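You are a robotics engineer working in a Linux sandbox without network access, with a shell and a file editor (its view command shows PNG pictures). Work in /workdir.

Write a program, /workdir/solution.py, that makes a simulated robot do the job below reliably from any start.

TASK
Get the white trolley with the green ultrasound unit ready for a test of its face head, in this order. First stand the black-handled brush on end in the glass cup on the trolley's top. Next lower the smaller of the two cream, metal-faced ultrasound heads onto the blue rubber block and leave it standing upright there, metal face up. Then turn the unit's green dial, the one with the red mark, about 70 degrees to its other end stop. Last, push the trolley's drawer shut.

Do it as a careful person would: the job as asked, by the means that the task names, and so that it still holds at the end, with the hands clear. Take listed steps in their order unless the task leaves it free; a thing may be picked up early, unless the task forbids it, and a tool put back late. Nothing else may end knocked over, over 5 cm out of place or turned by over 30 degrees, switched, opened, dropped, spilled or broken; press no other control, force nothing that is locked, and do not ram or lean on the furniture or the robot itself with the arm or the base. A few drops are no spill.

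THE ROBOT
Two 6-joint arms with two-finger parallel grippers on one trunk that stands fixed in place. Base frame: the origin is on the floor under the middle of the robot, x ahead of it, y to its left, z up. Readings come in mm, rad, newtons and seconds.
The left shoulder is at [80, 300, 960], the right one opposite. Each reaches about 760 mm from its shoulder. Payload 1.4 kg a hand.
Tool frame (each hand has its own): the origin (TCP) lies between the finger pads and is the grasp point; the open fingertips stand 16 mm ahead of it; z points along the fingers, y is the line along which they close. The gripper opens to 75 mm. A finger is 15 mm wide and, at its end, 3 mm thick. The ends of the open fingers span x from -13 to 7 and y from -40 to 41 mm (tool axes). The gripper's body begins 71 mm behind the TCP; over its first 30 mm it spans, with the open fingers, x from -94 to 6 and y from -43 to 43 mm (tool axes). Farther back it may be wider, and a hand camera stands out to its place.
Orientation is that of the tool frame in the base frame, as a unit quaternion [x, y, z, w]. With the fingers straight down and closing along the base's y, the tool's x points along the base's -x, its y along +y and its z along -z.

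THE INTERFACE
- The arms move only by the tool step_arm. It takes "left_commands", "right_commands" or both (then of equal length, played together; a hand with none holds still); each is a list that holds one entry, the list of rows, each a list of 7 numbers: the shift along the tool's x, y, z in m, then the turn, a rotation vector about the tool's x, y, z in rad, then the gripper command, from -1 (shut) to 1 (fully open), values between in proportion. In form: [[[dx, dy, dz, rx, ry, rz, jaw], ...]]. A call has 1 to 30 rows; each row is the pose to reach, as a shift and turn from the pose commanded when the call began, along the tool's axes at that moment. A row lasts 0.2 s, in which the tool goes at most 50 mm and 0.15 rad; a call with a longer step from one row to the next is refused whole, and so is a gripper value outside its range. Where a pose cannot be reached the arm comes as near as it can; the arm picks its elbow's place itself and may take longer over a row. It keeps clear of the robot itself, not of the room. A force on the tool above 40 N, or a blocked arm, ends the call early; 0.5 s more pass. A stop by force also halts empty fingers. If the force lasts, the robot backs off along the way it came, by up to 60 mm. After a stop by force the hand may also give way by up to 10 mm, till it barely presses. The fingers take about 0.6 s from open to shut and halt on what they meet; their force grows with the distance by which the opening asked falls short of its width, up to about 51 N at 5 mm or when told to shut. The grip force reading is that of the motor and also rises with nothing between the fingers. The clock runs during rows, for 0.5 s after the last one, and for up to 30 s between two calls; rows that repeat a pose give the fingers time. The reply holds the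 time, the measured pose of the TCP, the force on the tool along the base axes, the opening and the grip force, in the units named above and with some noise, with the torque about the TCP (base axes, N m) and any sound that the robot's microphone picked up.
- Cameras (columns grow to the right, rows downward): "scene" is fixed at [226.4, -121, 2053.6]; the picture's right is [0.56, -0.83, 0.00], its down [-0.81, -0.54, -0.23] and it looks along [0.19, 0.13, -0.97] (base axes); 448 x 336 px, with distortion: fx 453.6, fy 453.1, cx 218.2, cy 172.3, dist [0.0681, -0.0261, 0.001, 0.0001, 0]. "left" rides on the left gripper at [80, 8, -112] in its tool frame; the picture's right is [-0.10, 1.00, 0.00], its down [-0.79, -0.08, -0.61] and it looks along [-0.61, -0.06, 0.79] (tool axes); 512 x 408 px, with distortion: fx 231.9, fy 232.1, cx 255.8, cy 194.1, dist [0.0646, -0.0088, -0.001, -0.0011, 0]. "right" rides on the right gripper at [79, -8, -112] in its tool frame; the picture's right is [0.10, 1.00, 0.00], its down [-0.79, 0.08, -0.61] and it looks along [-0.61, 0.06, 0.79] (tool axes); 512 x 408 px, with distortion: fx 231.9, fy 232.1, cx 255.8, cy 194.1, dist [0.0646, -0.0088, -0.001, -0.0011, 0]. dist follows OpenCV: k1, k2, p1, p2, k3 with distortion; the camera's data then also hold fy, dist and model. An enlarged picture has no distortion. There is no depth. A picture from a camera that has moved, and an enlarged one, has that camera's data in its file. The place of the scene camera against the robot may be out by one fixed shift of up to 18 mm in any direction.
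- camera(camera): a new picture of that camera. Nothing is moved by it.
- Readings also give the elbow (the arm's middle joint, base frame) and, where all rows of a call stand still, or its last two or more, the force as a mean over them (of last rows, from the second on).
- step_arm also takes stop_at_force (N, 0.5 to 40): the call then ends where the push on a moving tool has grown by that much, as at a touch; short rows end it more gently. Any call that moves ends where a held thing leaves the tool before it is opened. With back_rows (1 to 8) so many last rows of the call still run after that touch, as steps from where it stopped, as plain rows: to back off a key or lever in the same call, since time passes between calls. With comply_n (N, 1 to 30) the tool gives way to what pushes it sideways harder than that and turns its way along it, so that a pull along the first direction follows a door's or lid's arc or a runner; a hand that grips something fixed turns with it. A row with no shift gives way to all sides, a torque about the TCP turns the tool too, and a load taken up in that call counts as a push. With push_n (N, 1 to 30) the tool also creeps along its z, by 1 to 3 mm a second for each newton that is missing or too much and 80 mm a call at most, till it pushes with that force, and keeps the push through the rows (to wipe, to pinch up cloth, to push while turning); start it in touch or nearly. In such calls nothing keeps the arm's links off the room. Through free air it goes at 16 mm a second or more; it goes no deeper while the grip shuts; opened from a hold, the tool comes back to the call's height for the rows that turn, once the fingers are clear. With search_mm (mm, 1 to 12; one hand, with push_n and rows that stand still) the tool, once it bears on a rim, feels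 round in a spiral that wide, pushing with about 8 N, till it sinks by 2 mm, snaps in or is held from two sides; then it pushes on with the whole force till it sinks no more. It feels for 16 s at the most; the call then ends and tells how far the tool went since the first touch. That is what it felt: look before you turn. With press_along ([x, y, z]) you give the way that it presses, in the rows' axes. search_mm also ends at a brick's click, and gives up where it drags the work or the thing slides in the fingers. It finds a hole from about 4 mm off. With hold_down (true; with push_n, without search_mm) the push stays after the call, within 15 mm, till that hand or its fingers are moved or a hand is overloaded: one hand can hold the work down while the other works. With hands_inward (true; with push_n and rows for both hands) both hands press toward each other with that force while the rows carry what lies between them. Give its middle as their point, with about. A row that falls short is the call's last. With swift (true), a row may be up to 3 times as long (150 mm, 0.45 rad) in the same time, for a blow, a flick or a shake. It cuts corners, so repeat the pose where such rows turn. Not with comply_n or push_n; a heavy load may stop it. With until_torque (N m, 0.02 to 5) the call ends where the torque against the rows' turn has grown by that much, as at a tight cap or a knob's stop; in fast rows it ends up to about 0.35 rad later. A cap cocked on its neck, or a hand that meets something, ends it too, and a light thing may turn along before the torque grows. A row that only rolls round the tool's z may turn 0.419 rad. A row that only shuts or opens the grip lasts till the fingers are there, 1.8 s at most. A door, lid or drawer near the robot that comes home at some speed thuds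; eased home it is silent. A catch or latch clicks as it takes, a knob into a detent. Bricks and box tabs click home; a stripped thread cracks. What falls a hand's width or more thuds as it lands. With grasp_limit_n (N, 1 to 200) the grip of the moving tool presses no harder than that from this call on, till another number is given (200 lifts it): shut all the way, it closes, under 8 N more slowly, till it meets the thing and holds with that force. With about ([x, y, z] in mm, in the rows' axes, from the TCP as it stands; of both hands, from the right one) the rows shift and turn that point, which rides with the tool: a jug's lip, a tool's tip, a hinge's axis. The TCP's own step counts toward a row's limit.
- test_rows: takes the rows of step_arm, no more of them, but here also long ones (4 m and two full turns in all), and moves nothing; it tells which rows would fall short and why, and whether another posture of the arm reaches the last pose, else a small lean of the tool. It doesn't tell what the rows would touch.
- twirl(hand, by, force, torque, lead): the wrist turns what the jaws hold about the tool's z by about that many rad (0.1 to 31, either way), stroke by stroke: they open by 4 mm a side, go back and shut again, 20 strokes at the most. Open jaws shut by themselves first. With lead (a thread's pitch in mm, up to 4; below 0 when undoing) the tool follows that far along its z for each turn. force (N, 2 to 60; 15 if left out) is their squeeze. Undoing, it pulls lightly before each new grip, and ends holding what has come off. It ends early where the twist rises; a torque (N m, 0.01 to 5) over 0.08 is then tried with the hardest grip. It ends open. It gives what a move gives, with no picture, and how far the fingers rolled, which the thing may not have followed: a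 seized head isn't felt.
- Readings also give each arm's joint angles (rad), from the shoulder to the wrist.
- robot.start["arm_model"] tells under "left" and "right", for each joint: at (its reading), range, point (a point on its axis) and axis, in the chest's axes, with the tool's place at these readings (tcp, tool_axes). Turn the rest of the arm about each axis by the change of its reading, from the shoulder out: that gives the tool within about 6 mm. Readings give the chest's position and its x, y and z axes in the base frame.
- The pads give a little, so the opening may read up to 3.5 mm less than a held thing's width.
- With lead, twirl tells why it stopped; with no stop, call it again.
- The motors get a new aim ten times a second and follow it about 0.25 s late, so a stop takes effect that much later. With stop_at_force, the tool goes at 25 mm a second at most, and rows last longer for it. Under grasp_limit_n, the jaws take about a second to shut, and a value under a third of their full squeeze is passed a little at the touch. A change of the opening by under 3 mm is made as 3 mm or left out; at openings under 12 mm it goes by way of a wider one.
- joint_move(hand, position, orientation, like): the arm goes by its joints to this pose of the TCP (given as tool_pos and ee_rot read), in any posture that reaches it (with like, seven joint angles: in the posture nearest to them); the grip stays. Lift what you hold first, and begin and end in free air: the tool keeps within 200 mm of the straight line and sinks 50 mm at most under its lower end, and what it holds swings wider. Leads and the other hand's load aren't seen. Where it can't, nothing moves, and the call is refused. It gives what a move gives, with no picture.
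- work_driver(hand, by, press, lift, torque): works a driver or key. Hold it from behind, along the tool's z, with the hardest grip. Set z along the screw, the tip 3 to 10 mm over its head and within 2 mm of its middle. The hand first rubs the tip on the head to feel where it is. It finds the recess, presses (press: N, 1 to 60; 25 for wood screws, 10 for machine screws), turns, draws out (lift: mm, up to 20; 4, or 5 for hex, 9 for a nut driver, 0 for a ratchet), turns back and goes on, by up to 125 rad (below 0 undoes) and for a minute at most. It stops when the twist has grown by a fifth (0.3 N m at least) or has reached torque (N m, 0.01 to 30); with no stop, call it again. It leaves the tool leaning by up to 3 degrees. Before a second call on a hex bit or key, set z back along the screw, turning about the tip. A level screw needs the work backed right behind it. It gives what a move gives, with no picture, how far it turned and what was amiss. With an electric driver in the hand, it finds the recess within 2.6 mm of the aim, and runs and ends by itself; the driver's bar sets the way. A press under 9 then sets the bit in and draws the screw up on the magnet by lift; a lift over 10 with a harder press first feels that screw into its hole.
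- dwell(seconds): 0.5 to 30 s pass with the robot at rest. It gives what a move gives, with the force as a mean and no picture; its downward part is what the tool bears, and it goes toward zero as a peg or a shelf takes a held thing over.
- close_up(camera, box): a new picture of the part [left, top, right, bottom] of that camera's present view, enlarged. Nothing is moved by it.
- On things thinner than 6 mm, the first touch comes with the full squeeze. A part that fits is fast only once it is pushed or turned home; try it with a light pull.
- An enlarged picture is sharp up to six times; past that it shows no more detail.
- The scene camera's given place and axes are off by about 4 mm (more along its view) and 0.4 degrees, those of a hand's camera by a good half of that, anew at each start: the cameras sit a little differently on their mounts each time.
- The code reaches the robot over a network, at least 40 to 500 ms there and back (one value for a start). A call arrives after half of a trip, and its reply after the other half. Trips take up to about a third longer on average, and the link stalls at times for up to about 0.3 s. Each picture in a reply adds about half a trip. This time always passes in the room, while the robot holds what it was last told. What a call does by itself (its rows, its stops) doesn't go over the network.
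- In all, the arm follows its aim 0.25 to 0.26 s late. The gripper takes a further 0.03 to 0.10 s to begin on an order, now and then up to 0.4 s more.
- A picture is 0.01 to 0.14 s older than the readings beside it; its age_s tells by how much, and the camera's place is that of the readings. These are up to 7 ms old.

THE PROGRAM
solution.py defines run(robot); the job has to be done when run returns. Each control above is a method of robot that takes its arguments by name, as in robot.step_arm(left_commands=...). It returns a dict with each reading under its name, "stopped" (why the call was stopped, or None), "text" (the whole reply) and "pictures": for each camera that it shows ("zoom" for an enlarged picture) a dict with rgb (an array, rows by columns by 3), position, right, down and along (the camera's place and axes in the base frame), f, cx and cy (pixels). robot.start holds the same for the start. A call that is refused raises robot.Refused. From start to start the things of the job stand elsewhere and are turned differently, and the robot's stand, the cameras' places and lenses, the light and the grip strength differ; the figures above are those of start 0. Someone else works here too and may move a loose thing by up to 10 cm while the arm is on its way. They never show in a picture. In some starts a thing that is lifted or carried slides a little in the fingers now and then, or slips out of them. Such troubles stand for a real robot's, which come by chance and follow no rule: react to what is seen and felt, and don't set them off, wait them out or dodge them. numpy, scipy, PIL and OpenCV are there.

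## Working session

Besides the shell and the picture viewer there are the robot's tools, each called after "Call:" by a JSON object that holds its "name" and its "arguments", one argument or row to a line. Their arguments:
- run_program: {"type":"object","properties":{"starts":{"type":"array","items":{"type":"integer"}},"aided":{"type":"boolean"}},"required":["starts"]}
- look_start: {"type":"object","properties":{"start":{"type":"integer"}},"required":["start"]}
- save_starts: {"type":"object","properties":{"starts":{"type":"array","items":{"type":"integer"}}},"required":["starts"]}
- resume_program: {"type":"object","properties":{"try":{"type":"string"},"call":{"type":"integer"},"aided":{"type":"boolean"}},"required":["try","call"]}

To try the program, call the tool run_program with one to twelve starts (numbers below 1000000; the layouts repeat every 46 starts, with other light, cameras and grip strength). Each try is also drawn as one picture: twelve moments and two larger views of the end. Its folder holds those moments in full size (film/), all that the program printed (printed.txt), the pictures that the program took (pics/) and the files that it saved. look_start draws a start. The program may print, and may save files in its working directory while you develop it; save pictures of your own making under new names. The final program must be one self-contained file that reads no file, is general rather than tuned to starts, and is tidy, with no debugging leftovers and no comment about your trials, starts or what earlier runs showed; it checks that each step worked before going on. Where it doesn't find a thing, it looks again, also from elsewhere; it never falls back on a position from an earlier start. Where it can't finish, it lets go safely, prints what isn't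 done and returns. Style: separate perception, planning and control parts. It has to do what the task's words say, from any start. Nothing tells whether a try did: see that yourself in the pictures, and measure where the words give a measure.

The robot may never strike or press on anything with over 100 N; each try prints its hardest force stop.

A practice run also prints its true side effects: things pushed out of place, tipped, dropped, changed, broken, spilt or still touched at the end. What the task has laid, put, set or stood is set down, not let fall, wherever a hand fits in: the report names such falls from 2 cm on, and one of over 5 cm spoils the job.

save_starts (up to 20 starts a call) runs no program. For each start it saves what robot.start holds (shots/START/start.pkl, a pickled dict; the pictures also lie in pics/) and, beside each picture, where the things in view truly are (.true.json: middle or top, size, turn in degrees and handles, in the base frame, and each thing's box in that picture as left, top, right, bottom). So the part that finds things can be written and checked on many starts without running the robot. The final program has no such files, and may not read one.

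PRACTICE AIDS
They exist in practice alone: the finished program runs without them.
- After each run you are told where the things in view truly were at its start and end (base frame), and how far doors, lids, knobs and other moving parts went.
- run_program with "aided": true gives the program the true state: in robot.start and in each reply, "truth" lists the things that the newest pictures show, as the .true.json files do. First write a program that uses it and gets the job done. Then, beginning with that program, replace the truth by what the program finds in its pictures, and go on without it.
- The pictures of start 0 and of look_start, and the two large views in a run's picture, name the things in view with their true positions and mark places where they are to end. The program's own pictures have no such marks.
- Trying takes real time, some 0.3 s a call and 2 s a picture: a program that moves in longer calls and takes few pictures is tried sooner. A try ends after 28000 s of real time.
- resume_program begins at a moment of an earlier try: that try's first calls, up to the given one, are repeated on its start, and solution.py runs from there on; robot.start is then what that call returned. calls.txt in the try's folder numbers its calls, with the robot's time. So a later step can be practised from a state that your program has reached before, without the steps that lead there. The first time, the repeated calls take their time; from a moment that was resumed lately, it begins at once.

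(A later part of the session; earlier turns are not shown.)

```bash
cd /workdir && cat src/6_control.py src/2_models.py
```

```text
# ======================================================================================================================
# Control
# ======================================================================================================================

class Trouble(Exception):
    """A step can't be finished."""


class Setback(Exception):
    """An attempt at a step went wrong; another may follow."""


Hold = namedtuple('Hold', 'name pose way_back')
WIDTHS = {'brush': (4, 14), 'head': (26, 54), 'dial': (16, 26)}


class Hand:
    """Moves one arm along true joint angles, allowing for what its readings miss and for its friction."""
    FRICTION = np.array([0.2, 0.5, 0.48, 0.34, 0.38, 0.3]) * DEG
    ROW = np.array([0.14] * 3 + [46.] * 3)

    def __init__(self, robot, side, readings):
        self.robot, self.side, self.readings, self.arm = robot, side, readings, Arm(side)
        self.calibration, self.hold = None, None
        self.way, self.trim, self.opening, self.moves = np.zeros(6), np.zeros(6), OPEN, 0
        self.aim, self.aim_known = self.read(), False

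    def read_tool(self):
        turn = Rotation.from_quat(self.readings[self.side + '_ee_rot']).as_matrix()
        return pose(turn, self.readings[self.side + '_tool_pos'])

    def read(self):
        return self.arm.solve(self.read_tool())[0]

    def width(self):
        return self.readings[self.side + '_grip_width']

    def has_hold(self):
        return bool(self.hold) and WIDTHS[self.hold.name][0] < self.width() < WIDTHS[self.hold.name][1]

    def joints(self):
        return self.read() + self.calibration.bias(self.side, self.read(), self.way)

    def tool(self):
        return inverse(self.calibration.trolley()) @ self.arm.tool(self.joints())

    def command(self, q, way):
        """The aim that brings the arm to rest at true angles q when it arrives moving that way."""
        read = q - self.calibration.bias(self.side, q - self.calibration.offsets(self.side), way)
        return np.clip(read + self.FRICTION * way + self.trim, self.arm.low + 0.005, self.arm.high - 0.005)

    def play(self, aims, **options):
        """Sends aims as rows. A stop or a row that falls short is a setback."""
        for first in range(0, len(aims), 30):
            steps = inverse(self.arm.tool(self.aim)) @ self.arm.tool(np.array(aims[first:first + 30]))
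            jaw = np.full(len(steps), 2 * self.opening / OPEN - 1)
            rows = np.c_[steps[:, :3, 3] / 1000, Rotation.from_matrix(steps[:, :3, :3]).as_rotvec(), jaw]
            try:
                reply = self.robot.step_arm(**{self.side + '_commands': [rows.tolist()]}, **options)
            except self.robot.Refused as refusal:
                self.lose_aim(refusal)
            self.readings.update(reply)
            self.aim, self.moves = aims[first:first + 30][-1], self.moves + 1
            if reply['stopped'] or 'out of reach' in reply['text']:
                self.lose_aim(reply['stopped'] or 'a pose was out of its reach')

    def lose_aim(self, why):
        self.aim, self.aim_known, self.trim = self.read(), False, np.zeros(6)
        raise Setback(f'the {self.side} arm was stopped: {why}')

    def rows(self, aims, pace):
        """Rows along a fine line of aims, eased in and out; pace 1 is the fastest that a row allows."""
        tools = self.arm.tool(aims)
        steps = difference(tools[1:], tools[:-1]) / self.ROW
        effort = np.max([length(steps[:, :3]), length(steps[:, 3:]), np.abs(np.diff(aims, axis=0)).max(1) / 0.16], 0)
        done = np.r_[0, np.cumsum(effort + 1e-9)]
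        count = int(done[-1] / pace) + 3
        speed = np.minimum(np.minimum(np.arange(count) + 1, count - np.arange(count)) / 2, 1)
        return list(np.stack([np.interp(np.cumsum(speed) / speed.sum() * done[-1], done, a) for a in aims.T], 1))

    def follow(self, waypoints, pace, corners=False, **options):
        """Moves through true joint waypoints, slowing down at each if they are corners."""
        rows, before, aim = [], self.joints(), self.aim
        for leg in np.reshape(waypoints, (-1, 1, 6)) if corners else [waypoints]:
            points = np.r_[[before], leg]
            fine = np.concatenate([np.linspace(a, b, int(np.abs(b - a).max() / 0.01) + 3)[1:]
                                   for a, b in zip(points, points[1:])])
            ways = []
            for q in fine:
                self.way, before = np.clip(self.way + (q - before) / (0.1 * DEG), -1, 1), q
                ways.append(self.way)
            aims = self.command(fine, np.array(ways))
            rows += self.rows(np.concatenate([np.linspace(aim, aims[0], 5), aims]), pace)
            aim = aims[-1]
        self.play(rows + [aim], **options)

    def travel(self, route, pace):
        """Moves along a route through free air."""
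        self.trim = np.zeros(6)
        self.follow(route[1:], pace, corners=True)
        if length(difference(self.arm.tool(self.joints()), self.arm.tool(route[-1]))[3:]) > 30:
            self.lose_aim('it did not arrive')

    def settle(self, q, tolerance):
        """Corrects the aim until the tool is at true angles q."""
        for _ in range(3):
            miss = difference(self.arm.tool(q), self.arm.tool(self.joints()))
            if length(miss[3:]) < tolerance and length(miss[:3]) < tolerance * 0.6 * DEG:
                break
            error = q - self.joints()
            way = np.where(np.abs(error) > 0.06 * DEG, np.sign(error), self.way)
            self.trim = np.clip(self.trim + np.where(way == self.way, 0.9, 0.3) * error, -3 * DEG, 3 * DEG)
            self.way = way
            self.play(self.rows(np.linspace(self.aim, self.command(q, way), 5), 0.5))

    def line(self, goal, pace, tolerance=None, **options):
        """Moves the tool straight to a pose in the trolley's frame, or through several."""
        stops = np.concatenate([[self.tool()], np.reshape(goal, (-1, 4, 4))])
        tools = np.concatenate([slide(a, b, 8)[1:] for a, b in zip(stops, stops[1:])])
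        q, bend = self.arm.solve(self.calibration.trolley() @ tools)
        if bend.min() < -0.02 or np.abs(np.diff(np.r_[[self.joints()], q], axis=0)).max() > 0.5:
            raise Setback(f'the {self.side} arm cannot go straight there')
        self.follow(q, pace, **options)
        if tolerance:
            self.settle(q[-1], tolerance)

    def grip(self, opening, force=None):
        self.opening = opening
        self.play([self.aim] * 3, **({'grasp_limit_n': force} if force else {}))
        return self.width()

    def rise(self):
        """From the start: up and back, away from whatever is under the fingers."""
        tool = self.read_tool()
        self.play(self.rows(self.arm.solve(slide(tool, shift(x=-80, z=130) @ tool, 20))[0], 0.6))

    def swing_out(self):
        """From there: aside, out of the scene camera's view of the work."""
        self.play(self.rows(np.linspace(self.aim, self.arm.rest, 40), 0.6))

    def restate_aim(self):
        """Gives the arm its present aim as an absolute pose, since rows count from the aim."""
        if not self.aim_known:
            tool = self.arm.tool(self.aim)
            try:
                self.readings.update(self.robot.joint_move(
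                    hand=self.side, position=tool[:3, 3].tolist(),
                    orientation=Rotation.from_matrix(tool[:3, :3]).as_quat().tolist(),
                    like=list(self.readings[self.side + '_joint angles'])))
            except self.robot.Refused:
                return
            self.aim_known, self.moves = True, self.moves + 1

    def body(self, forearm_only):
        """The balls that make up the arm, in the trolley's frame."""
        parts = LINK_BALLS + ([] if forearm_only else [np.r_[PALM_BALLS, finger_balls(self.width())]])
        return self.arm.balls(self.joints(), parts, inverse(self.calibration.trolley()))


class Eyes:
    """Takes pictures, keeps the calibration up with them and turns them into views."""

    def __init__(self, robot, hands, rng):
        self.robot, self.hands, self.rng = robot, hands, rng
        self.lenses = robot.start['pictures']
        self.mounts = {side: inverse(hand.read_tool()) @ given_pose(self.lenses[side]) for side, hand in hands.items()}
        self.mounts['scene'] = given_pose(self.lenses['scene'])
        self.calibration, self.placed, self.white, self.aligned = None, {}, {}, dict.fromkeys(self.mounts, 0)

    def state(self, name):
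        return (None, None) if name == 'scene' else (self.hands[name].read(), self.hands[name].way)

    def window(self, name, camera, point, span):
        """The box of the camera's picture that holds all within span of a point; None if the point is outside."""
        lens, local = self.lenses[name], carry(inverse(camera), [point])[0]
        size, slope = np.array(lens['rgb'].shape[1::-1]), local[:2] / max(local[Z], 1)
        bent = 1 + np.polyval(np.r_[lens.get('dist', [0, 0])[1::-1], 0], min(slope @ slope, 3))
        middle = slope * bent * lens['f'] + (lens['cx'], lens['cy'])
        if local[Z] < 40 or (np.abs(middle - size / 2) > size * 0.62).any():
            return None
        half = size * np.clip(span * lens['f'] / local[Z] / size[1] * np.hypot(1, length(slope)), 1 / 12, 0.5)
        middle = np.clip(middle, half, size - half)
        return np.r_[middle - half, middle + half].round().astype(int).tolist()

    def shoot(self, name, box=None):
        box = box or [0, 0, *self.lenses[name]['rgb'].shape[1::-1]]
        return Picture(self.robot.close_up(camera=name, box=box)['pictures']['zoom'])

    def mask(self, name, picture, camera):
        """Marks what the robot itself hides."""
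        picture.conceal(camera, np.concatenate([hand.body(side == name) for side, hand in self.hands.items()]))
        if name != 'scene':
            finger = np.array(FINGER_HULL) + (0, self.hands[name].width() / 2, 0)
            picture.conceal(self.calibration.mount(name), NO_BALLS, [PALM_HULL, finger, finger * (1, -1, 1)])

    def use(self, trolley):
        self.calibration = Calibration(trolley, {side: hand.arm for side, hand in self.hands.items()}, self.mounts)
        for hand in self.hands.values():
            hand.calibration = self.calibration

    def fit(self, name, picture):
        """Aligns a picture with the trolley; a good fit adds to the calibration."""
        guess, doubt = self.calibration.predict(name, *self.state(name))
        self.mask(name, picture, guess)
        camera, information, count, share = align(picture, guess, doubt, self.rng)
        good = count > 25 and share > 0.42
        if good:
            self.calibration.add(name, *self.state(name), camera, information)
            self.aligned[name] += 1
        return (camera if good else guess), count * good

    def find_trolley(self):
        wide, found = self.shoot('scene'), []
        for trolley in guess_trolley(wide):
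            self.use(trolley)
            wide.cover[:] = 1e4
            camera, count = self.fit('scene', wide)
            found.append((count, self.calibration.trolley()))
        count, trolley = max(found, key=lambda entry: entry[0], default=(0, None))
        if count:
            self.use(trolley)
            camera = self.calibration.predict('scene')[0]
            picture = self.shoot('scene', self.window('scene', camera, (0, 130, 900), 360))
            camera, _ = self.fit('scene', picture)
            self.placed['scene'], self.white['scene'] = (0, camera), View(picture, camera).white
        return count > 0

    def view(self, name, point, span):
        """A fresh view of the surroundings of a point, or None if this camera isn't turned there."""
        moves = 0 if name == 'scene' else self.hands[name].moves
        box = self.window(name, self.calibration.predict(name, *self.state(name))[0], point, span)
        if box is None:
            return None
        if self.placed.get(name, [None])[0] != moves:
            picture = self.shoot(name)
            camera, count = self.fit(name, picture)
            if not self.aligned[name]:
                return None
            view = View(picture, camera, self.white.get(name))
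            self.placed[name], self.white[name] = (moves, camera), view.white
            if box[2] - box[0] > 0.6 * picture.size[0]:
                return view
        picture, camera = self.shoot(name, box), self.placed[name][1]
        self.mask(name, picture, camera)
        return View(picture, camera, self.white[name])

    def views(self, point, span, names=('left', 'right', 'scene')):
        return [view for view in (self.view(name, point, span) for name in names) if view]


# ======================================================================================================================
# Models: the arms
# ======================================================================================================================

class Arm:
    """Kinematics of one arm in the base frame. Joints: yaw, three pitches, wrist swing, roll."""
    SHOULDER, UPPER, FORE, ELBOW, WRIST, TOOL_X, TOOL_Z = 20., 264., 245., 60., 74.2, 43.8, 166.1
    JOINTS = [0, 1, 3, 4, 5, 6]
    ZERO = np.array([0, 0, 0, 0, np.pi / 2, 0])
    RANGE = np.array([[-2.583, 3.019], [-1.536, 2.059], [0.035, 3.054], [-1.536, 1.536], [0.035, 3.107],
                      [-2.059, 2.059]])
    MASSES = [((0, 0, 130), 1.2), ((-55, 0, 130), 0.9), ((-30, 0, 55), 0.45), ((0, 0, 10), 0.4), ((-40, 0, -85), 0.7)]

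    def __init__(self, side):
        self.side = side
        mirror = 1 if side == 'left' else -1
        self.base = np.array([60., 300. * mirror, 960.])
        self.sign = np.array([-mirror, 1, 1, 1, -mirror, -mirror])
        ends = (self.RANGE - self.ZERO[:, None]) * self.sign[:, None]
        self.low, self.high = ends.min(1), ends.max(1)
        self.rest = np.array([22. * mirror, -8, 98, 80, 0, 45 * mirror]) * DEG

    def links(self, q):
        """Frames of the upper arm, the forearm, the two wrist links and the tool."""
        q = np.moveaxis(np.asarray(q, float), -1, 0)
        upper = shift(*self.base) @ spin(Z, q[0]) @ shift(x=self.SHOULDER) @ spin(Y, q[1])
        fore = upper @ shift(z=self.UPPER) @ spin(Y, q[2])
        wrist = fore @ shift(x=-self.ELBOW, z=self.FORE) @ spin(Y, q[3])
        swing = wrist @ shift(z=self.WRIST) @ spin(X, q[4])
        return [upper, fore, wrist, swing, swing @ spin(Z, q[5]) @ shift(x=self.TOOL_X, z=self.TOOL_Z)]

    def tool(self, q):
        return self.links(q)[-1]

    def balls(self, q, parts, frame=np.eye(4)):
        """Balls fixed to the links, in the base frame or as carried by another."""
        return np.concatenate([carry_balls(frame @ link, part) for link, part in zip(self.links(q), parts)],
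                              -2).astype(np.float32)

    def solve(self, tool):
        """Joint angles for tool poses, and how far the elbow is from stretched (negative: out of reach)."""
        turn = tool[..., :3, :3]
        wrist = tool[..., :3, 3] - turn[..., Z] * self.TOOL_Z - turn[..., X] * self.TOOL_X - self.base
        yaw = np.arctan2(wrist[..., Y], wrist[..., X])
        local = spin(Z, -yaw)[..., :3, :3] @ turn
        pitch = np.arctan2(local[..., X, Z], local[..., Z, Z]) % (2 * np.pi)
        out = length(wrist[..., :2]) - self.SHOULDER - self.WRIST * np.sin(pitch)
        rise = wrist[..., Z] - self.WRIST * np.cos(pitch)
        fore = np.hypot(self.FORE, self.ELBOW)
        cosine = (out ** 2 + rise ** 2 - self.UPPER ** 2 - fore ** 2) / (2 * self.UPPER * fore)
        bend = np.arccos(np.clip(cosine, -1, 1))
        shoulder = np.arctan2(out, rise) - np.arctan2(fore * np.sin(bend), self.UPPER + fore * np.cos(bend))
        elbow = bend + np.arctan2(self.ELBOW, self.FORE)
        q = np.stack([yaw, shoulder, elbow, pitch - shoulder - elbow, -np.arcsin(np.clip(local[..., Y, Z], -1, 1)),
                      np.arctan2(local[..., Y, X], local[..., Y, Y])], -1)
        return q, np.where(cosine > 1, 1 - cosine, bend)

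    def weight(self, q):
        """Torque of the arm's own weight on each joint (N m)."""
        links = self.links(q)
        torque = np.zeros(np.shape(q))
        for joint, (link, axis) in enumerate([(0, Y), (1, Y), (2, Y), (3, X), (3, Z)], start=1):
            for frame, (centre, mass) in list(zip(links, self.MASSES))[joint - 1:]:
                lever = (carry(frame, [centre])[..., 0, :] - links[link][..., :3, 3]) / 1000
                torque[..., joint] += (links[link][..., :3, axis] * np.cross(lever, -9.81 * mass * UP)).sum(-1)
        return torque


LINK_BALLS = [np.array(balls, float) for balls in (
    chain((0, 0, 60), (0, 0, 264), 5, 40),
    chain((0, 0, 0), (-55, 0, 55), 2, 42) + chain((-60, 0, 90), (-60, 0, 245), 6, 37),
    chain((0, 0, 30), (-60, 0, 45), 3, 27) + chain((-45, 0, 72), (-65, 0, 72), 2, 37),
    chain((0, 0, -5), (0, 0, 65), 4, 32))]
PALM_BALLS = np.array([(88, 0, -122, 24)] + chain((0, 0, -122), (60, 0, -122), 4, 9)
                      + [(x, y, -86, 17) for x in (-8, -32, -56, -80) for y in (-28, 0, 28)], float)
ROUGH_BALLS = [part[::2] for part in LINK_BALLS] + [np.array(
    [(88, 0, -122, 24)] + [(x, y, -80, 26) for x in (-12, -72) for y in (-26, 26)]
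    + [(-4, y, z, 22) for y in (-24, 24) for z in (-38, -4)], float)]
FINGER_SECTIONS = [(14, 4, (-6, -1, 4)), (7, 6, (-10, -3, 3)), (-2, 9, (-14, 1)), (-14, 12, (-20, 0)),
                   (-28, 16, (-28, -2)), (-44, 20, (-42, -22, -3)), (-62, 24, (-80, -55, -30, -5))]
FINGER_HULL = [(6, 0, 16), (6, 3, 16), (-8, 0, 16), (-8, 3, 16), (7, 0, -72), (7, 26, -68), (-90, 0, -62),
               (-90, 26, -62), (6, 20, -45)]
PALM_HULL = grid((-94, 8), (-46, 46), (-74, -100))
TRUNK = [[-75, 165, -430, 430, 780, 880, 0], [-100, 50, -60, 60, 0, 2500, 30], [60, 60, 300, 300, 860, 1000, 62],
         [60, 60, -300, -300, 860, 1000, 62], [-3000, 3000, -3000, 3000, 1500, 3000, 0]]
OPEN, FINGERTIP = 75., 16.


def finger_balls(opening):
    return np.array([(x, side * (opening + thick) / 2, z, thick / 2)
                     for side in (-1, 1) for z, thick, xs in FINGER_SECTIONS for x in xs])


def carry_balls(frame, balls):
    centres = carry(frame, balls[:, :3])
    return np.concatenate([centres, np.broadcast_to(balls[:, 3:], centres.shape[:-1] + (1,))], -1)


# ======================================================================================================================
# Models: the trolley and the things on it. Boxes are [x from, x to, y from, y to, z from, z to].
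# ======================================================================================================================

TOP = 765.
BOARD = [-277, 277, -13, 379, 747.3, TOP]
UNIT = [-160, 250, 61, 321, 782, 1032.7]
PANEL = [-144.8, 234.5, 59, 61, 815.5, 900.7]
SCREEN = [23.3, 217, 231, 232, 1080, 1179]
MONITOR = [12, 228, 232, 255, 1069, 1190]
RAILS = [[-298, -283, 0, 364, 798, 822], [283, 298, 0, 364, 798, 822]]
POSTS = [[x, x + 21, y, y + 36, 0, 824] for x in (-301, 280) for y in (-20.5, 348)]
DRAWER_FRONT = np.array([-275.6, 275.6, -21.4, -7.5, 637.5, 744.2])
KNOB, DRAWER_TRAVEL = np.array([0, -38.5, 708]), 270.
DIAL = np.array([170, 40.5, 853])
DIAL_RADIUS, DIAL_SWEEP = 11., 70 * DEG
BUTTONS = [np.array([45, 55.8, 857]), np.array([-95, 55.6, 857])]
SOLIDS = np.array([UNIT, PANEL, BOARD] + RAILS + POSTS + [MONITOR], float)


def lathe(tint, profile, weight=1., step=3.):
    """A patch of colour on a surface of revolution about z, from a profile of (height, radius)."""
    points, normals = [], []
    for (z0, r0), (z1, r1) in zip(profile, profile[1:]):
        rings = max(round(np.hypot(z1 - z0, r1 - r0) / step), 1)
        for t in (np.arange(rings) + .5) / rings:
            radius = r0 + t * (r1 - r0)
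            count = max(round(2 * np.pi * radius / step), 1)
            angle = (np.arange(count) + 0.618 * len(points)) * 2 * np.pi / count
            points.append(vectors(radius * np.cos(angle), radius * np.sin(angle), z0 + t * (z1 - z0)))
            normals.append(unit(vectors((z1 - z0) * np.cos(angle), (z1 - z0) * np.sin(angle), r0 - r1)))
    return tint, np.concatenate(points), np.concatenate(normals), weight * step ** 2


def sheet(tint, points, normal, area):
    return tint, points, np.tile(np.array(normal, float), (len(points), 1)), area


class Outline:
    """The edges that a body of revolution shows: its two sides, and rims given as (height, radius, upward lean)."""

    def __init__(self, profile, rims):
        heights, radii = np.array(profile, float).T
        self.z = np.arange(heights[0] + 1.5, heights[-1], 3)
        self.radius = np.interp(self.z, heights, radii)
        self.flare = np.interp(self.z + .5, heights, radii) - np.interp(self.z - .5, heights, radii)
        angle = np.arange(24) * np.pi / 12
        outward = vectors(np.cos(angle), np.sin(angle), 0)
        self.rim = np.concatenate([outward * radius + z * UP for z, radius, _ in rims])
        self.rim_normal = np.concatenate([outward + lean * UP for _, _, lean in rims])

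    def seen_from(self, eyes):
        """Points, tangents and the length of edge that each stands for, for eyes (n x 1 x 3) in the body's frame."""
        cosine = (self.radius + self.flare * (eyes[..., Z] - self.z)) / (length(eyes[..., :2]) + 1e-6)
        parts = []
        for side in (-1, 1):
            angle = np.arctan2(eyes[..., Y], eyes[..., X]) + side * np.arccos(np.clip(cosine, -1, 1))
            outward = vectors(np.cos(angle), np.sin(angle), 0)
            points = outward * self.radius[:, None] + self.z[:, None] * UP
            parts.append((points, outward * self.flare[:, None] + UP,
                          3 * (np.abs(cosine) < 1) * length(unit(eyes - points)[..., :2])))
        rim = np.broadcast_to(self.rim, (len(eyes),) + self.rim.shape)
        front = (self.rim_normal * (eyes - rim)).sum(-1) > 0
        parts.append((rim, unit(np.cross(UP, rim)), front * length(rim[..., :2]) * np.pi / 12))
        return [np.concatenate(part, 1) for part in zip(*parts)]


Shape = namedtuple('Shape', 'patches outline', defaults=[None])
BRUSH_LENGTH, FERRULE = 175., 128.
HEAD_HEIGHT, CUP_HEIGHT, CUP_FLOOR, BLOCK_HEIGHT = 138., 90., 7., 36.
BRUSH = Shape([lathe('dark', [(1, 3.6), (115, 5)], 1, 2), lathe('gold', [(117, 5.2), (140, 5.2)], 4, 2),
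               lathe('hair', [(144, 4), (172, 4)], 1, 2)],
              Outline([(0, 3.6), (115, 5), (140, 5.2)], [(0, 3, -1), (116, 5.2, 0), (140.5, 5.2, 0)]))
HEAD = Shape([lathe('plain', [(4, 13.5), (12, 16.3), (75, 15.4), (106, 23.7), (118, 24)], 0.5, 4),
              lathe('sage', [(119, 25), (130, 25), (130, 22)], 4, 2.5)],
             Outline([(0, 9.5), (4, 13.5), (12, 16.3), (75, 15.4), (106, 23.7), (118, 24.2), (120, 25), (130, 25)],
                     [(0, 9.5, -0.6), (119, 24.7, 0), (130, 24.7, 0.5), (138, 20.5, 3)]))
CUP = Shape([lathe('amber', [(2, 29), (90, 31.5), (90, 0)], 1, 4), lathe('clear', [(0, 39), (5, 35)], 3, 4)])
BLOCK_TOP = grid(*[np.arange(-40, 41, 4)] * 2, [BLOCK_HEIGHT])
BLOCK_SIDE = grid([42], np.arange(-36, 37, 4), np.arange(14, 33, 4))
BLOCK = Shape([sheet('blue', BLOCK_TOP[length(BLOCK_TOP[:, :2]) < 52], UP, 16)] + [
    sheet('blue', carry(spin(Z, a), BLOCK_SIDE), (np.cos(a), np.sin(a), 0), 16) for a in np.arange(4) * np.pi / 2])
DIAL_KNOB = Shape([lathe('bottle', [(-18, 11.5), (0, 10.5), (0, 9)], 1, 1.5),
                   sheet('red', grid((-0.8, 0, 0.8), np.arange(2.5, 9, 0.5), [0]), UP, 4)])
DRAWER_KNOB = Shape([lathe('black', [(-7, 14.5), (-2, 14), (0, 10), (0, 0)], 1, 2),
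                     sheet('pale', grid(np.r_[-60:-33:4, 36:61:4], np.arange(-20, 21, 4), [-17]), UP, 4),
                     sheet('pale', grid(np.arange(-60, 61, 4), [36], (-28, -24, -20)), (0, 1, 0), 6)])
BALLS = {'brush': np.array(chain((0, 0, 5), (0, 0, 169), 12, 6)),
         'head': np.array(chain((0, 0, 15), (0, 0, 85), 4, 18) + [(0, 0, 105, 23), (0, 0, 121, 25)])}
NO_BALLS = np.zeros((0, 4))
```

```bash
cd /workdir && cat src/4_things.py && sed -n 150,258p src/3_views.py && cat harness.py lg.sh ed.py t10.py
```

```text
# ======================================================================================================================
# Perception: the things, found by matching coloured shapes
# ======================================================================================================================

def ramp(value, none, full):
    return np.clip((value - none) / (full - none), 0, 1)


class View:
    """A picture whose camera pose is known, read as how well each pixel fits each named tint."""

    def __init__(self, picture, camera, white=None):
        picture.pose, self.picture, self.eye = camera, picture, camera[:3, 3]
        self.rays = picture.rays(np.dstack(np.meshgrid(*[np.arange(n) for n in picture.size])), camera)
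        entry = ray_entry(self.eye, self.rays, SOLIDS)
        solid, depth = entry.argmin(-1), entry.min(-1)
        shown = depth < picture.cover
        self.depth = np.minimum(picture.cover, depth).astype(np.float32)
        self.before_unit = (shown & (solid == 0)).astype(np.float32)
        pale = picture.colour[shown & (solid >= 1) & (solid <= 4)]
        if white is None or len(pale) > 2000:
            pale = pale if len(pale) > 100 else picture.colour.reshape(-1, 3)
            white = np.median(pale[pale[:, 0] >= np.percentile(pale[:, 0], 60)], 0)
        self.white, self.tints = white, {}

    def behind(self, boxes):
        """The same view, with what lies behind these boxes left out."""
        view = copy.copy(self)
        if len(boxes):
            view.depth = np.minimum(self.depth, ray_entry(self.eye, self.rays, boxes).min(-1)).astype(np.float32)
        return view

    def tint(self, name):
        if name not in self.tints:
            light, green, blue = np.moveaxis(self.picture.colour - self.white, 2, 0)
            tinged = ramp(green, .025, .06)
            self.tints[name] = {
                'plain': lambda: (1 - tinged) * ramp(np.abs(blue + .02), .2, .1) * ramp(light, -1.2, -.8),
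                'sage': lambda: tinged * ramp(np.abs(blue), .2, .1),
                'blue': lambda: ramp(blue, .12, .26),
                'amber': lambda: ramp(blue, -.1, -.2) * ramp(green, -.035, -.01) * ramp(light, -.2, -.4),
                'clear': lambda: 1 - self.tint('amber'),
                'gold': lambda: ramp(blue, -.15, -.32) * ramp(green, .025, .055),
                'hair': lambda: ramp(blue, -.06, -.14) * ramp(light, -.8, -.5),
                'dark': lambda: ramp(self.hollows(light), .15, .55) * (1 - tinged) * ramp(blue, -.45, -.25),
                'black': lambda: ramp(light, -.5, -1.),
                'pale': lambda: 1 - self.tint('black'),
                'bottle': lambda: ramp(green, .06, .14),
                'red': lambda: ramp(blue, -.15, -.4) * ramp(green, .12, .04)}[name]().astype(np.float32)
        return self.tints[name]

    def hollows(self, light):
        """How much darker each pixel is than its surroundings, for things up to a finger wide."""
        near = np.percentile(self.depth[self.depth > 0], 10)
        size = int(np.clip(26 * self.picture.f / near, 7, 90)) | 1
        return cv2.morphologyEx(light, cv2.MORPH_BLACKHAT, np.ones((size, size), np.uint8))

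    def compare(self, patches, poses, most):
        """Per pose and patch: area that faces the camera, area in view, area of the right tint, and evidence."""
        eyes, sums = carry(inverse(poses), [self.eye]), []
        for name, points, normals, area in patches:
            stride = max(round(sum(len(patch[1]) for patch in patches) / most), 1)
            points, normals = points[::stride], normals[::stride]
            pixels, depth = self.picture.project(points, inverse(poses) @ self.picture.pose)
            front = np.maximum((normals * unit(eyes - points)).sum(-1), 0) * area * stride
            shown = front * (sample(self.depth, pixels, False) > depth - 6) * (depth > 20)
            right = shown * sample(self.tint(name), pixels)
            telling = 1.
            if name in ('sage', 'plain'):
                before_unit = sample(self.before_unit, pixels)
                telling = 1 - before_unit if name == 'sage' else before_unit
            sums.append([front.sum(-1), shown.sum(-1), right.sum(-1), (right * (1 + telling) - shown).sum(-1)])
        return np.array(sums)

    def trace(self, outline, poses):
        """Per pose: the length of the outline in view, and how much of it has an edge of the picture along it."""
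        points, tangents, lengths = outline.seen_from(carry(inverse(poses), [self.eye]))
        cameras = inverse(poses) @ self.picture.pose
        pixels, depth = self.picture.project(points, cameras)
        across = unit(self.picture.project(points + tangents, cameras)[0] - pixels)[..., ::-1] * (1, -1)
        for side in (-3.5, 3.5):
            lengths = lengths * (sample(self.depth, pixels + side * across, False) > depth - 8) * (depth > 20)
        sharp = 0
        for gap in (1, 3):
            inner, outer = (sample(self.picture.colour, pixels + side * across) for side in (-gap, gap))
            step = length((inner - outer) * np.float32([1, 3, 1.5]))
            sharp = sharp + step / (step + 0.12) / 2
        return np.array([lengths.sum(-1), (lengths * sharp).sum(-1)])

    def evidence(self, shape, poses, most):
        total = self.compare(shape.patches, poses, most)[:, 3].sum(0)
        return total + np.array([-9, 30]) @ self.trace(shape.outline, poses) if shape.outline else total


class Match:
    """The pose of a shape that best explains some views, out of a family of poses."""

    def __init__(self, views, shape, place, candidates, steps, rng, reluctance=0.):
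        def evidence(values, most):
            parts = np.array_split(values, len(values) * (most + 400) // 400000 + 1)
            found = [weights @ [view.evidence(shape, place(*part.T), most) for view in views] for part in parts]
            return np.concatenate(found) - reluctance * length(values / steps)

        middle = place(*candidates.T)[:, :3, 3].mean(0)
        weights = np.array([1 / (1 + (length(view.eye - middle) / 350) ** 2) for view in views])
        scores, results = evidence(candidates, 250), []
        for _ in range(3):
            values = candidates[scores.argmax()]
            scores[(np.abs(candidates - values) < 3.5 * np.array(steps)).all(1)] = -np.inf
            spread = np.diag(np.square(steps, dtype=float))
            for _ in range(2 + 2 * len(steps)):
                tries = rng.multivariate_normal(values, spread, 30 * len(steps) + 10)
                better = tries[np.argsort(-evidence(tries, 1000))[:2 * len(steps) + 3]] - values
                values, spread = values + better.mean(0), 0.3 * spread + 0.7 * better.T @ better / len(better)
            results.append((evidence(values[None], 5000)[0], values))
        self.values = max(results, key=lambda result: result[0])[1]
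        self.pose = place(*self.values)
        sums = np.array([view.compare(shape.patches, self.pose[None], 5000)[..., 0] for view in views])
        tints = np.array([patch[0] for patch in shape.patches])
        front, shown, right = np.stack([sums[:, tints == name, :3].sum(1) for name in dict.fromkeys(tints)], 1).T
        self.shown = (shown / (front + 1e-6)).max(1)
        self.fit = right @ weights / (shown @ weights + 1e-6)
        if shape.outline:
            shown, sharp = np.array([view.trace(shape.outline, self.pose[None])[:, 0] for view in views]).T
            self.shown = np.r_[self.shown, shown.max() / 400]
            self.fit = np.r_[self.fit, sharp @ weights / (shown @ weights + 1e-6)]

    def sure(self, shown, fit):
        """Whether enough of each tint and of the outline is in view, and enough of that looks right."""
        return bool((self.shown >= shown).all() and (self.fit >= fit).all())


def standing(x, y, yaw=0., z=TOP):
    return shift(x, y, z) @ spin(Z, yaw)


def free_spots(step, radius):
    """Places on the trolley's top, beside or before the unit, for the middle of a thing."""
    spots = grid(np.arange(BOARD[0], BOARD[1], step), np.arange(BOARD[2], BOARD[3], step))
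    return spots[(spots[:, X] < UNIT[0] - radius) | (spots[:, Y] < UNIT[2] - radius)]


def find_head(views, rng, z=TOP):
    return Match(views, HEAD, lambda x, y: standing(x, y, 0., z), free_spots(5, 15), (4, 4), rng)


def find_cup(views, rng):
    return Match(views, CUP, standing, free_spots(8, 25), (6, 6), rng)


def find_block(views, rng):
    spots = free_spots(10, 35)
    candidates = np.concatenate([np.c_[spots, np.full(len(spots), yaw * DEG)] for yaw in (-30, 0, 30)])
    return Match(views, BLOCK, standing, candidates, (7, 7, 10 * DEG), rng)


def brush_at(x, y, z, yaw, rise):
    """The brush with its ferrule at a point and its bristles pointing that way."""
    return shift(x, y, z) @ spin(Z, yaw) @ spin(Y, np.pi / 2 - rise) @ shift(z=-FERRULE)


def gold_rays(view):
    """Rays from the camera to the largest golden patches."""
    _, _, stats, middles = cv2.connectedComponentsWithStats((view.tint('gold') > .5).astype(np.uint8))
    largest = 1 + np.argsort(-stats[1:, cv2.CC_STAT_AREA])[:8]
    return view.picture.rays(middles[largest], view.picture.pose)


def find_lying_brush(views, rng, z=TOP + 5):
    spots = [view.eye + ray * (z - view.eye[Z]) / ray[Z] for view in views for ray in gold_rays(view) if ray[Z] < 0]
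    candidates = [(*spot[:2], yaw * DEG) for spot in spots or [(0, 0)] for yaw in range(0, 360, 2)]
    return Match(views, BRUSH, lambda x, y, yaw: brush_at(x, y, z, yaw, 0.), np.array(candidates), (3, 3, 2 * DEG), rng)


def find_held(views, shape, tool, held, rng):
    """A thing between the fingers, which may have slid along the pads and pivoted on them."""
    def place(x, y, z, turn):
        return tool @ shift(x, y, z + 8) @ spin(Y, turn) @ shift(z=-8) @ held

    candidates = grid(np.arange(-24, 25, 4), [0], np.arange(-8, 25, 4), np.arange(-30, 31, 3) * DEG)
    return Match(views, shape, place, candidates, (3, 1, 3, 2 * DEG), rng, 25)


def find_standing_brush(views, cup, bristles_down, rng):
    """The brush with one end on the cup's floor."""
    def place(x, y, lean_x, lean_y):
        return cup @ shift(x, y, CUP_FLOOR + 2) @ spin(Y, lean_x) @ spin(X, -lean_y) @ brush_end(bristles_down)

    leans = grid(*[np.arange(-36, 37, 3) * DEG] * 2)
    candidates = np.concatenate([np.c_[-k * unit(leans), leans] for k in (10, 22)])
    return Match(views, BRUSH, place, candidates, (4, 4, 2 * DEG, 2 * DEG), rng)


def brush_end(bristles_down):
    """The brush's frame moved to the end that goes into the cup."""
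    return shift(z=BRUSH_LENGTH) @ spin(X, np.pi) if bristles_down else np.eye(4)


def on_front(point, turn=0.):
    """A frame on the trolley's front: z toward the viewer, y up and then turned clockwise."""
    return pose(place=point) @ spin(X, np.pi / 2) @ spin(Z, -turn)


def find_dial(views, rng):
    return Match(views, DIAL_KNOB, lambda x, z, turn: on_front(DIAL + vectors(x, 0, z), turn),
                 grid((-2, 0, 2), (-2, 0, 2), np.arange(-60, 61, 5) * DEG), (1, 1, 5 * DEG), rng)


def find_drawer(views, rng):
    return Match(views, DRAWER_KNOB, lambda out: on_front(KNOB - vectors(0, out, 0)),
                 grid(np.arange(-6, DRAWER_TRAVEL, 2)), [2], rng)


    edges = Edges(picture, guess, 12.)
    change, root = np.zeros(6), np.linalg.cholesky(doubt)
    if len(edges.points) < 15:
        return guess, np.zeros((6, 6)), 0, 0.
    blur = np.median(length(edges.slopes() @ root))
    if blur > 3:
        for scale, gap in ((1.2, 5), (0.5, 4), (0.2, 3)):
            tries = change + rng.normal(size=(2500, 6)) @ root.T * scale
            change = tries[edges.scores(nudged(guess, tries), gap).argmax()]
    prior = np.linalg.inv(doubt)
    for reach in (12, 9, 7, 5, 4, 3, 3) if blur > 3 else (6, 4, 3, 3):
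        edges = Edges(picture, nudged(guess, change))
        offset, clear, shown = edges.offsets(reach)
        slopes, step = edges.slopes(), np.zeros(6)
        for spread in np.geomspace(reach / 2, max(reach / 6, 0.6), 6):
            weight = clear * edges.share / ((1 + ((offset - slopes @ step) / spread) ** 2) * (1.2 + spread)) ** 2
            information = slopes.T @ (slopes * weight[:, None])
            step = np.linalg.solve(information + prior, slopes.T @ (weight * offset) - prior @ change)
        change = change + step
    fitting = edges.share @ ((clear > 0.1) & (np.abs(offset - slopes @ step) < 1.2))
    return nudged(guess, change), information, fitting, fitting / max(edges.share @ shown, 1)


def guess_trolley(picture):
    """Likely poses of the trolley in the base frame, best first: its outline is tried around each green patch."""
    green = picture.colour[..., 1] > np.median(picture.colour[..., 1]) + 0.07
    _, _, stats, middles = cv2.connectedComponentsWithStats(cv2.erode(green.astype(np.uint8), np.ones((3, 3))))
    middle, eye, found = np.reshape(UNIT, (3, 2)).mean(1), picture.given[:3, 3], []
    for patch in 1 + np.argsort(-stats[1:, cv2.CC_STAT_AREA])[:3]:
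        ray = picture.rays(middles[patch], picture.given)
        depth = (middle[Z] + 30 - eye[Z]) / min(ray[Z], -1e-3)
        spots = (eye + depth * ray)[:2] + grid(*[np.arange(-220, 221, 20)] * 2)
        if length(spots).min() > 1200:
            continue
        for yaw in np.arange(0, 360, 5) * DEG:
            frames = shift(*spots.T) @ spin(Z, yaw) @ shift(-middle[X], -middle[Y])
            cameras = inverse(frames) @ picture.given
            edges = Edges(picture, cameras[len(spots) // 2], 24.)
            scores = edges.scores(cameras, max(14 * picture.f / depth, 2.5))
            found.append((scores.max(), frames[scores.argmax()]))
    return [frame for _, frame in sorted(found, key=lambda entry: -entry[0])[:3]]


class Calibration:
    """Estimates the trolley's pose, the cameras' mounts and what the joint readings miss, from aligned pictures."""
    TROLLEY, SCENE = slice(0, 3), slice(3, 9)
    ARMS = {'left': slice(9, 33), 'right': slice(33, 57)}
    ARM_MEAN = np.r_[np.zeros(6), [0, 0.05, 0.1, 0.4, 0.3, 0], [-0.12] + [-0.04] * 5, np.zeros(6)] * DEG
    ARM_SPREAD = np.r_[[2.6 * DEG] * 5, 3.5 * DEG, np.array([1e-3, 0.1, 0.15, 0.4, 0.6, 0.6]) * DEG, [0.08 * DEG] * 6,
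                       [0.25 * DEG] * 3, [2.2] * 3]
    NOISE = np.diag([0.12 * DEG] * 3 + [0.7] * 3) ** 2

    def __init__(self, trolley, arms, mounts):
        self.arms, self.mounts, self.records = arms, mounts, []
        place = [trolley[X, 3], trolley[Y, 3], np.arctan2(trolley[Y, X], trolley[X, X])]
        self.mean = np.r_[place, np.zeros(6), self.ARM_MEAN, self.ARM_MEAN]
        self.spread = np.r_[20, 20, 3 * DEG, [0.4 * DEG] * 3, [11] * 3, self.ARM_SPREAD, self.ARM_SPREAD]
        self.state, self.root = self.mean.copy(), np.diag(self.spread)

    def trolley(self, state=None):
        x, y, yaw = (self.state if state is None else state)[..., self.TROLLEY].T
        return shift(x, y) @ spin(Z, yaw)

    def offsets(self, side):
        return self.state[self.ARMS[side]][:6]

    def bias(self, side, q, way=0., state=None):
        """What to add to joint readings: offset, bending under the arm's weight, and play after moving that way."""
        own = (self.state if state is None else state)[..., self.ARMS[side]]
        return own[..., :6] + own[..., 6:12] * self.arms[side].weight(q) + own[..., 12:18] * way

    def mount(self, side, state=None):
        return nudged(self.mounts[side], (self.state if state is None else state)[..., self.ARMS[side]][..., 18:])

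    def camera(self, name, q, way, state):
        if name == 'scene':
            placed = nudged(self.mounts[name], state[..., self.SCENE])
        else:
            placed = self.arms[name].tool(q + self.bias(name, q, way, state)) @ self.mount(name, state)
        return inverse(self.trolley(state)) @ placed

    def linearised(self, name, q, way):
        states = self.state + 1e-3 * np.r_[np.zeros((1, len(self.state))), np.diag(self.spread)]
        cameras = self.camera(name, q, way, states)
        return cameras[0], difference(cameras[1:], cameras[0]).T / (1e-3 * self.spread)

    def predict(self, name, q=None, way=None):
        """A camera's pose in the trolley's frame, and its covariance."""
        camera, slopes = self.linearised(name, q, way)
        return camera, slopes @ self.root @ self.root.T @ slopes.T + 2 * self.NOISE

    def add(self, name, q, way, camera, information):
        """Takes in one aligned picture; pictures that disagree with the rest count for little."""
        information = information @ np.linalg.inv(np.eye(6) + self.NOISE @ information)
        self.records = [r for r in self.records if r[0] != name or (q is not None and np.abs(r[1] - q).max() > 1e-3)]
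        self.records.append((name, q, way, camera, information))
        for round_ in range(4):
            matrix, pull = np.diag(self.spread ** -2.), (self.mean - self.state) / self.spread ** 2
            for name, q, way, camera, information in self.records:
                expected, slopes = self.linearised(name, q, way)
                miss = difference(camera, expected)
                trust = 1 / (1 + miss @ information @ miss / 20) if round_ > 1 else 1
                matrix += trust * slopes.T @ information @ slopes
                pull += trust * slopes.T @ information @ miss
            scaled = np.linalg.inv(matrix * np.outer(self.spread, self.spread))
            self.state = self.state + self.spread * (scaled @ (self.spread * pull))
        self.root = self.spread[:, None] * np.linalg.cholesky((scaled + scaled.T) / 2)


# ---------------- development harness (not part of the final program)
import pickle, sys, time, traceback
np.set_printoptions(precision=1, suppress=True, linewidth=200)
_LOG = open('log.txt', 'w'); _REC = []; _S = dict(n=0, truth={}, job=None, pics=0)
_NAMES = {'mask brush': 'brush', 'stick cup': 'cup', 'face ultrasound head': 'head', 'test block': 'block'}
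def _log(*a):
    print('[%d]' % _S['n'], *a, file=_LOG, flush=True)
def _short(v):
    if isinstance(v, Plan): return 'Plan(c%.1f clr%.0f p%s z%s)' % (v.cost, v.clearance, v.tools[-1][:3, 3], v.tools[-1][:3, 2] * 100)
    if isinstance(v, Move): return 'Move(c%.1f %s %s %s)' % (v.cost, v.side, _short(v.pick), _short(v.place))
    if isinstance(v, Match): return 'Match(v%s p%s z%s s%s f%s)' % (np.round(v.values, 2).tolist(), v.pose[:3, 3], v.pose[:3, 2] * 100, (v.shown * 100).astype(int), (v.fit * 100).astype(int))
    if isinstance(v, tuple): return '(' + ', '.join(_short(x) for x in v) + ')'
    if isinstance(v, np.ndarray) and v.shape == (4, 4): return 'T%s' % v[:3, 3]
    if isinstance(v, np.ndarray) and v.size > 8: return 'array%s' % (v.shape,)
    if isinstance(v, float): return '%.2f' % v
    return str(v)[:150]
def _truth(reply):
    for t in reply.get('truth') or []:
        if t['name'] == 'white trolley drawer' and 'F' not in _S:
            v = -unit(t['axis']); _S['F'] = pose(np.stack([[v[1], -v[0], 0], v, UP], 1), np.r_[np.array(t['centre'][:2]) + v[:2] * (t['now'] - 100), 0])
    for t in reply.get('truth') or []:
        if 'F' not in _S: break
        if t['name'] in _NAMES:
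            val = (tuple(carry(inverse(_S['F']), [t['centre']])[0].round().astype(int).tolist()), round(t.get('yaw', 0) - np.arctan2(_S['F'][1, 0], _S['F'][0, 0]) / DEG), t.get('tilt'))
        elif 'now' in t: val = t['now']
        else: continue
        if _S['truth'].get(t['name']) != val: _log('      TRUE', t['name'], val)
        _S['truth'][t['name']] = val
class _Proxy:
    def __init__(self, robot):
        self._r = robot; self.start = robot.start; self.Refused = robot.Refused; _REC.append(('start', {}, robot.start)); _truth(robot.start)
    def __getattr__(self, name):
        def call(**kw):
            try: r = getattr(self._r, name)(**kw)
            except self.Refused as e:
                _log('REFUSED', name, e); raise
            _S['n'] += 1
            if name == 'close_up':
                _S['pics'] += 1; _log('   pic', _S['pics'], kw['camera'], kw['box'])
            elif r.get('stopped') or 'sound' in r.get('text', '').lower() or 'hear' in r.get('text', '').lower(): _log('   REPLY', r.get('stopped'), [l for l in r['text'].splitlines() if not l.startswith(('left_', 'right_', 'time'))])
            _REC.append((name, kw, {k: v for k, v in r.items()})); _truth(r)
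            return r
        return call
def _trace(owner, name, after=None):
    f = owner[name] if isinstance(owner, dict) else getattr(owner, name)
    def g(*a, **k):
        t0 = time.time(); r = f(*a, **k)
        _log(name, after(r, *a, **k) if after else _short(r), '%.1fs' % (time.time() - t0) if time.time() - t0 > 2 else '')
        return r
    if isinstance(owner, dict): owner[name] = g
    else: setattr(owner, name, g)
    return g
def _at(h, goal=None):
    T = h.tool(); e = '' if goal is None else 'miss %s %s' % (difference(T, goal)[3:], difference(T, goal)[:3] / DEG)
    return '%s at %s %s w%.1f F%s' % (h.side, T[:3, 3], e, h.width(), np.array(h.readings[h.side + '_wrist_force']))
for _n in [n for n in list(globals()) if n.startswith('find_') or n in ('plan_brush_shift', 'plan_head', 'plan_dial', 'plan_drawer', 'plan_view')]:
    _g = _trace(globals(), _n)
    for _k, _v in list(globals().get('LOOKS', {}).items()):
        if _v[0].__name__ == _n: LOOKS[_k] = _v._replace(finder=_g)
_trace(Hand, 'line', lambda r, h, goal, *a, **k: _at(h, np.reshape(goal, (-1, 4, 4))[-1]))
_trace(Hand, 'settle', lambda r, h, q, *a: _at(h, inverse(h.calibration.trolley()) @ h.arm.tool(q)) + ' trim %s' % (h.trim / DEG))
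_trace(Hand, 'grip', lambda r, h, *a, **k: '%s ' % (a,) + _at(h))
_trace(Job, 'travel', lambda r, j, h, q, *a, **k: _at(h, inverse(h.calibration.trolley()) @ h.arm.tool(q)) + ' dq %s' % ((h.joints() - q) / DEG * h.way))
_trace(Job, 'review_head', lambda r, j, h: 'off %.1f lean %.1f' % (r[0], r[1] / DEG))
_trace(Job, 'pinch_brush', lambda r, j, h, p: 'bd%d %s' % (j.bristles_down, _short(p)))
_align = align
def align(picture, guess, doubt, rng):
    r = _align(picture, guess, doubt, rng); e = difference(r[0], guess); _log('   align n%d f%.2f' % r[2:], e[:3] / DEG, e[3:]); return r
_run = run
def run(robot):
    import builtins
    _print = builtins.print
    def both(*a, **k):
        if 'file' not in k: _log('PRINT', *a)
        _print(*a, **k)
    globals()['print'] = both
    t0 = time.time()
    try: _run(_Proxy(robot))
    except Exception: both(traceback.format_exc()[-900:])
    both('calls', _S['n'], 'pics', _S['pics'], '%.0fs' % (time.time() - t0))
    pickle.dump(_REC, open('rec.pkl', 'wb'))
#!/bin/bash
# usage: lg.sh run_dir from to
awk -v a=${2:-0} -v b=${3:-9999} '{n=substr($1,2)+0} n>=a && n<=b' runs/$1/log.txt | grep -v "   pic " | sed -e 's/  */ /g' -e 's/\[ /[/g' -e 's/ \]/]/g' | cut -c1-${4:-170}
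def sub(path, a, b, every=False):
    path='/workdir/src/'+path if path[0].isdigit() else path
    t=open(path).read(); assert a in t, (path,a); assert every or t.count(a)==1,('several',a); open(path,'w').write(t.replace(a,b))
def between(path, a, b, new):
    path='/workdir/src/'+path if path[0].isdigit() else path
    t=open(path).read(); assert t.count(a)==1,(a,t.count(a)); i=t.index(a); j=t.index(b,i+1) if b else len(t); open(path,'w').write(t[:i]+new+t[j:])
from t6 import *
import core
def setup(s):
    F=frame(s); th=things_of(s); cal=Calibration(F,arms,{'scene':pose(place=load(s%46)['pictures']['scene']['position'])})
    P=lambda w,th,d=100:[Planner(a,cal,obstacles(th,d),(o,o.rest),w) for a,o in zip(arms.values(),list(arms.values())[::-1])]
    return th,P
if __name__=='__main__':
  for s in map(int,sys.argv[1:]):
    th,P=setup(s)
    for p in P(28,th):
      for bd in (0,1):
        for flip in (0,np.pi):
          for grip in (95,108,125):
            row=''
            for tilt in range(-30,61,10):
                lean=np.arange(-50,51,5)*DEG
                axis = th['brush'] @ brush_end(bd) @ shift(z=grip)
                axis = facing(axis[:3, 3], axis[:3, Z], -UP) @ spin(Z, lean)
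                hand = spin(Y, np.pi / 2 + tilt*DEG) @ spin(Z, flip) @ shift(x=1, z=-FINGERTIP)
                lowest = carry(axis @ hand, grid((-8, 6), (-8, 8), [FINGERTIP]))[..., Z].min(1)
                grasps = axis @ shift(x=(lowest - axis[:, Z, 3] + 5) / np.cos(lean)) @ hand
                q,sp=p.joints(grasps); ok=sp>0
                if ok.any(): ok&=p.clearance(q,('board','brush','drawer'))>4
                if ok.any():
                    k=np.where(ok)[0][np.abs(lean[ok]).argmin()]
                    pl=plan_brush_place(p,th['cup'],inverse(grasps[k])@th['brush'],bd)
                    row+=' %d:L%d%s'%(tilt,round(lean[k]/DEG),'/P%.0f'%pl.clearance if pl else '')
            if row: print(s,p.arm.side,'bd',bd,'flip',int(flip>0),'grip',grip,row)
```

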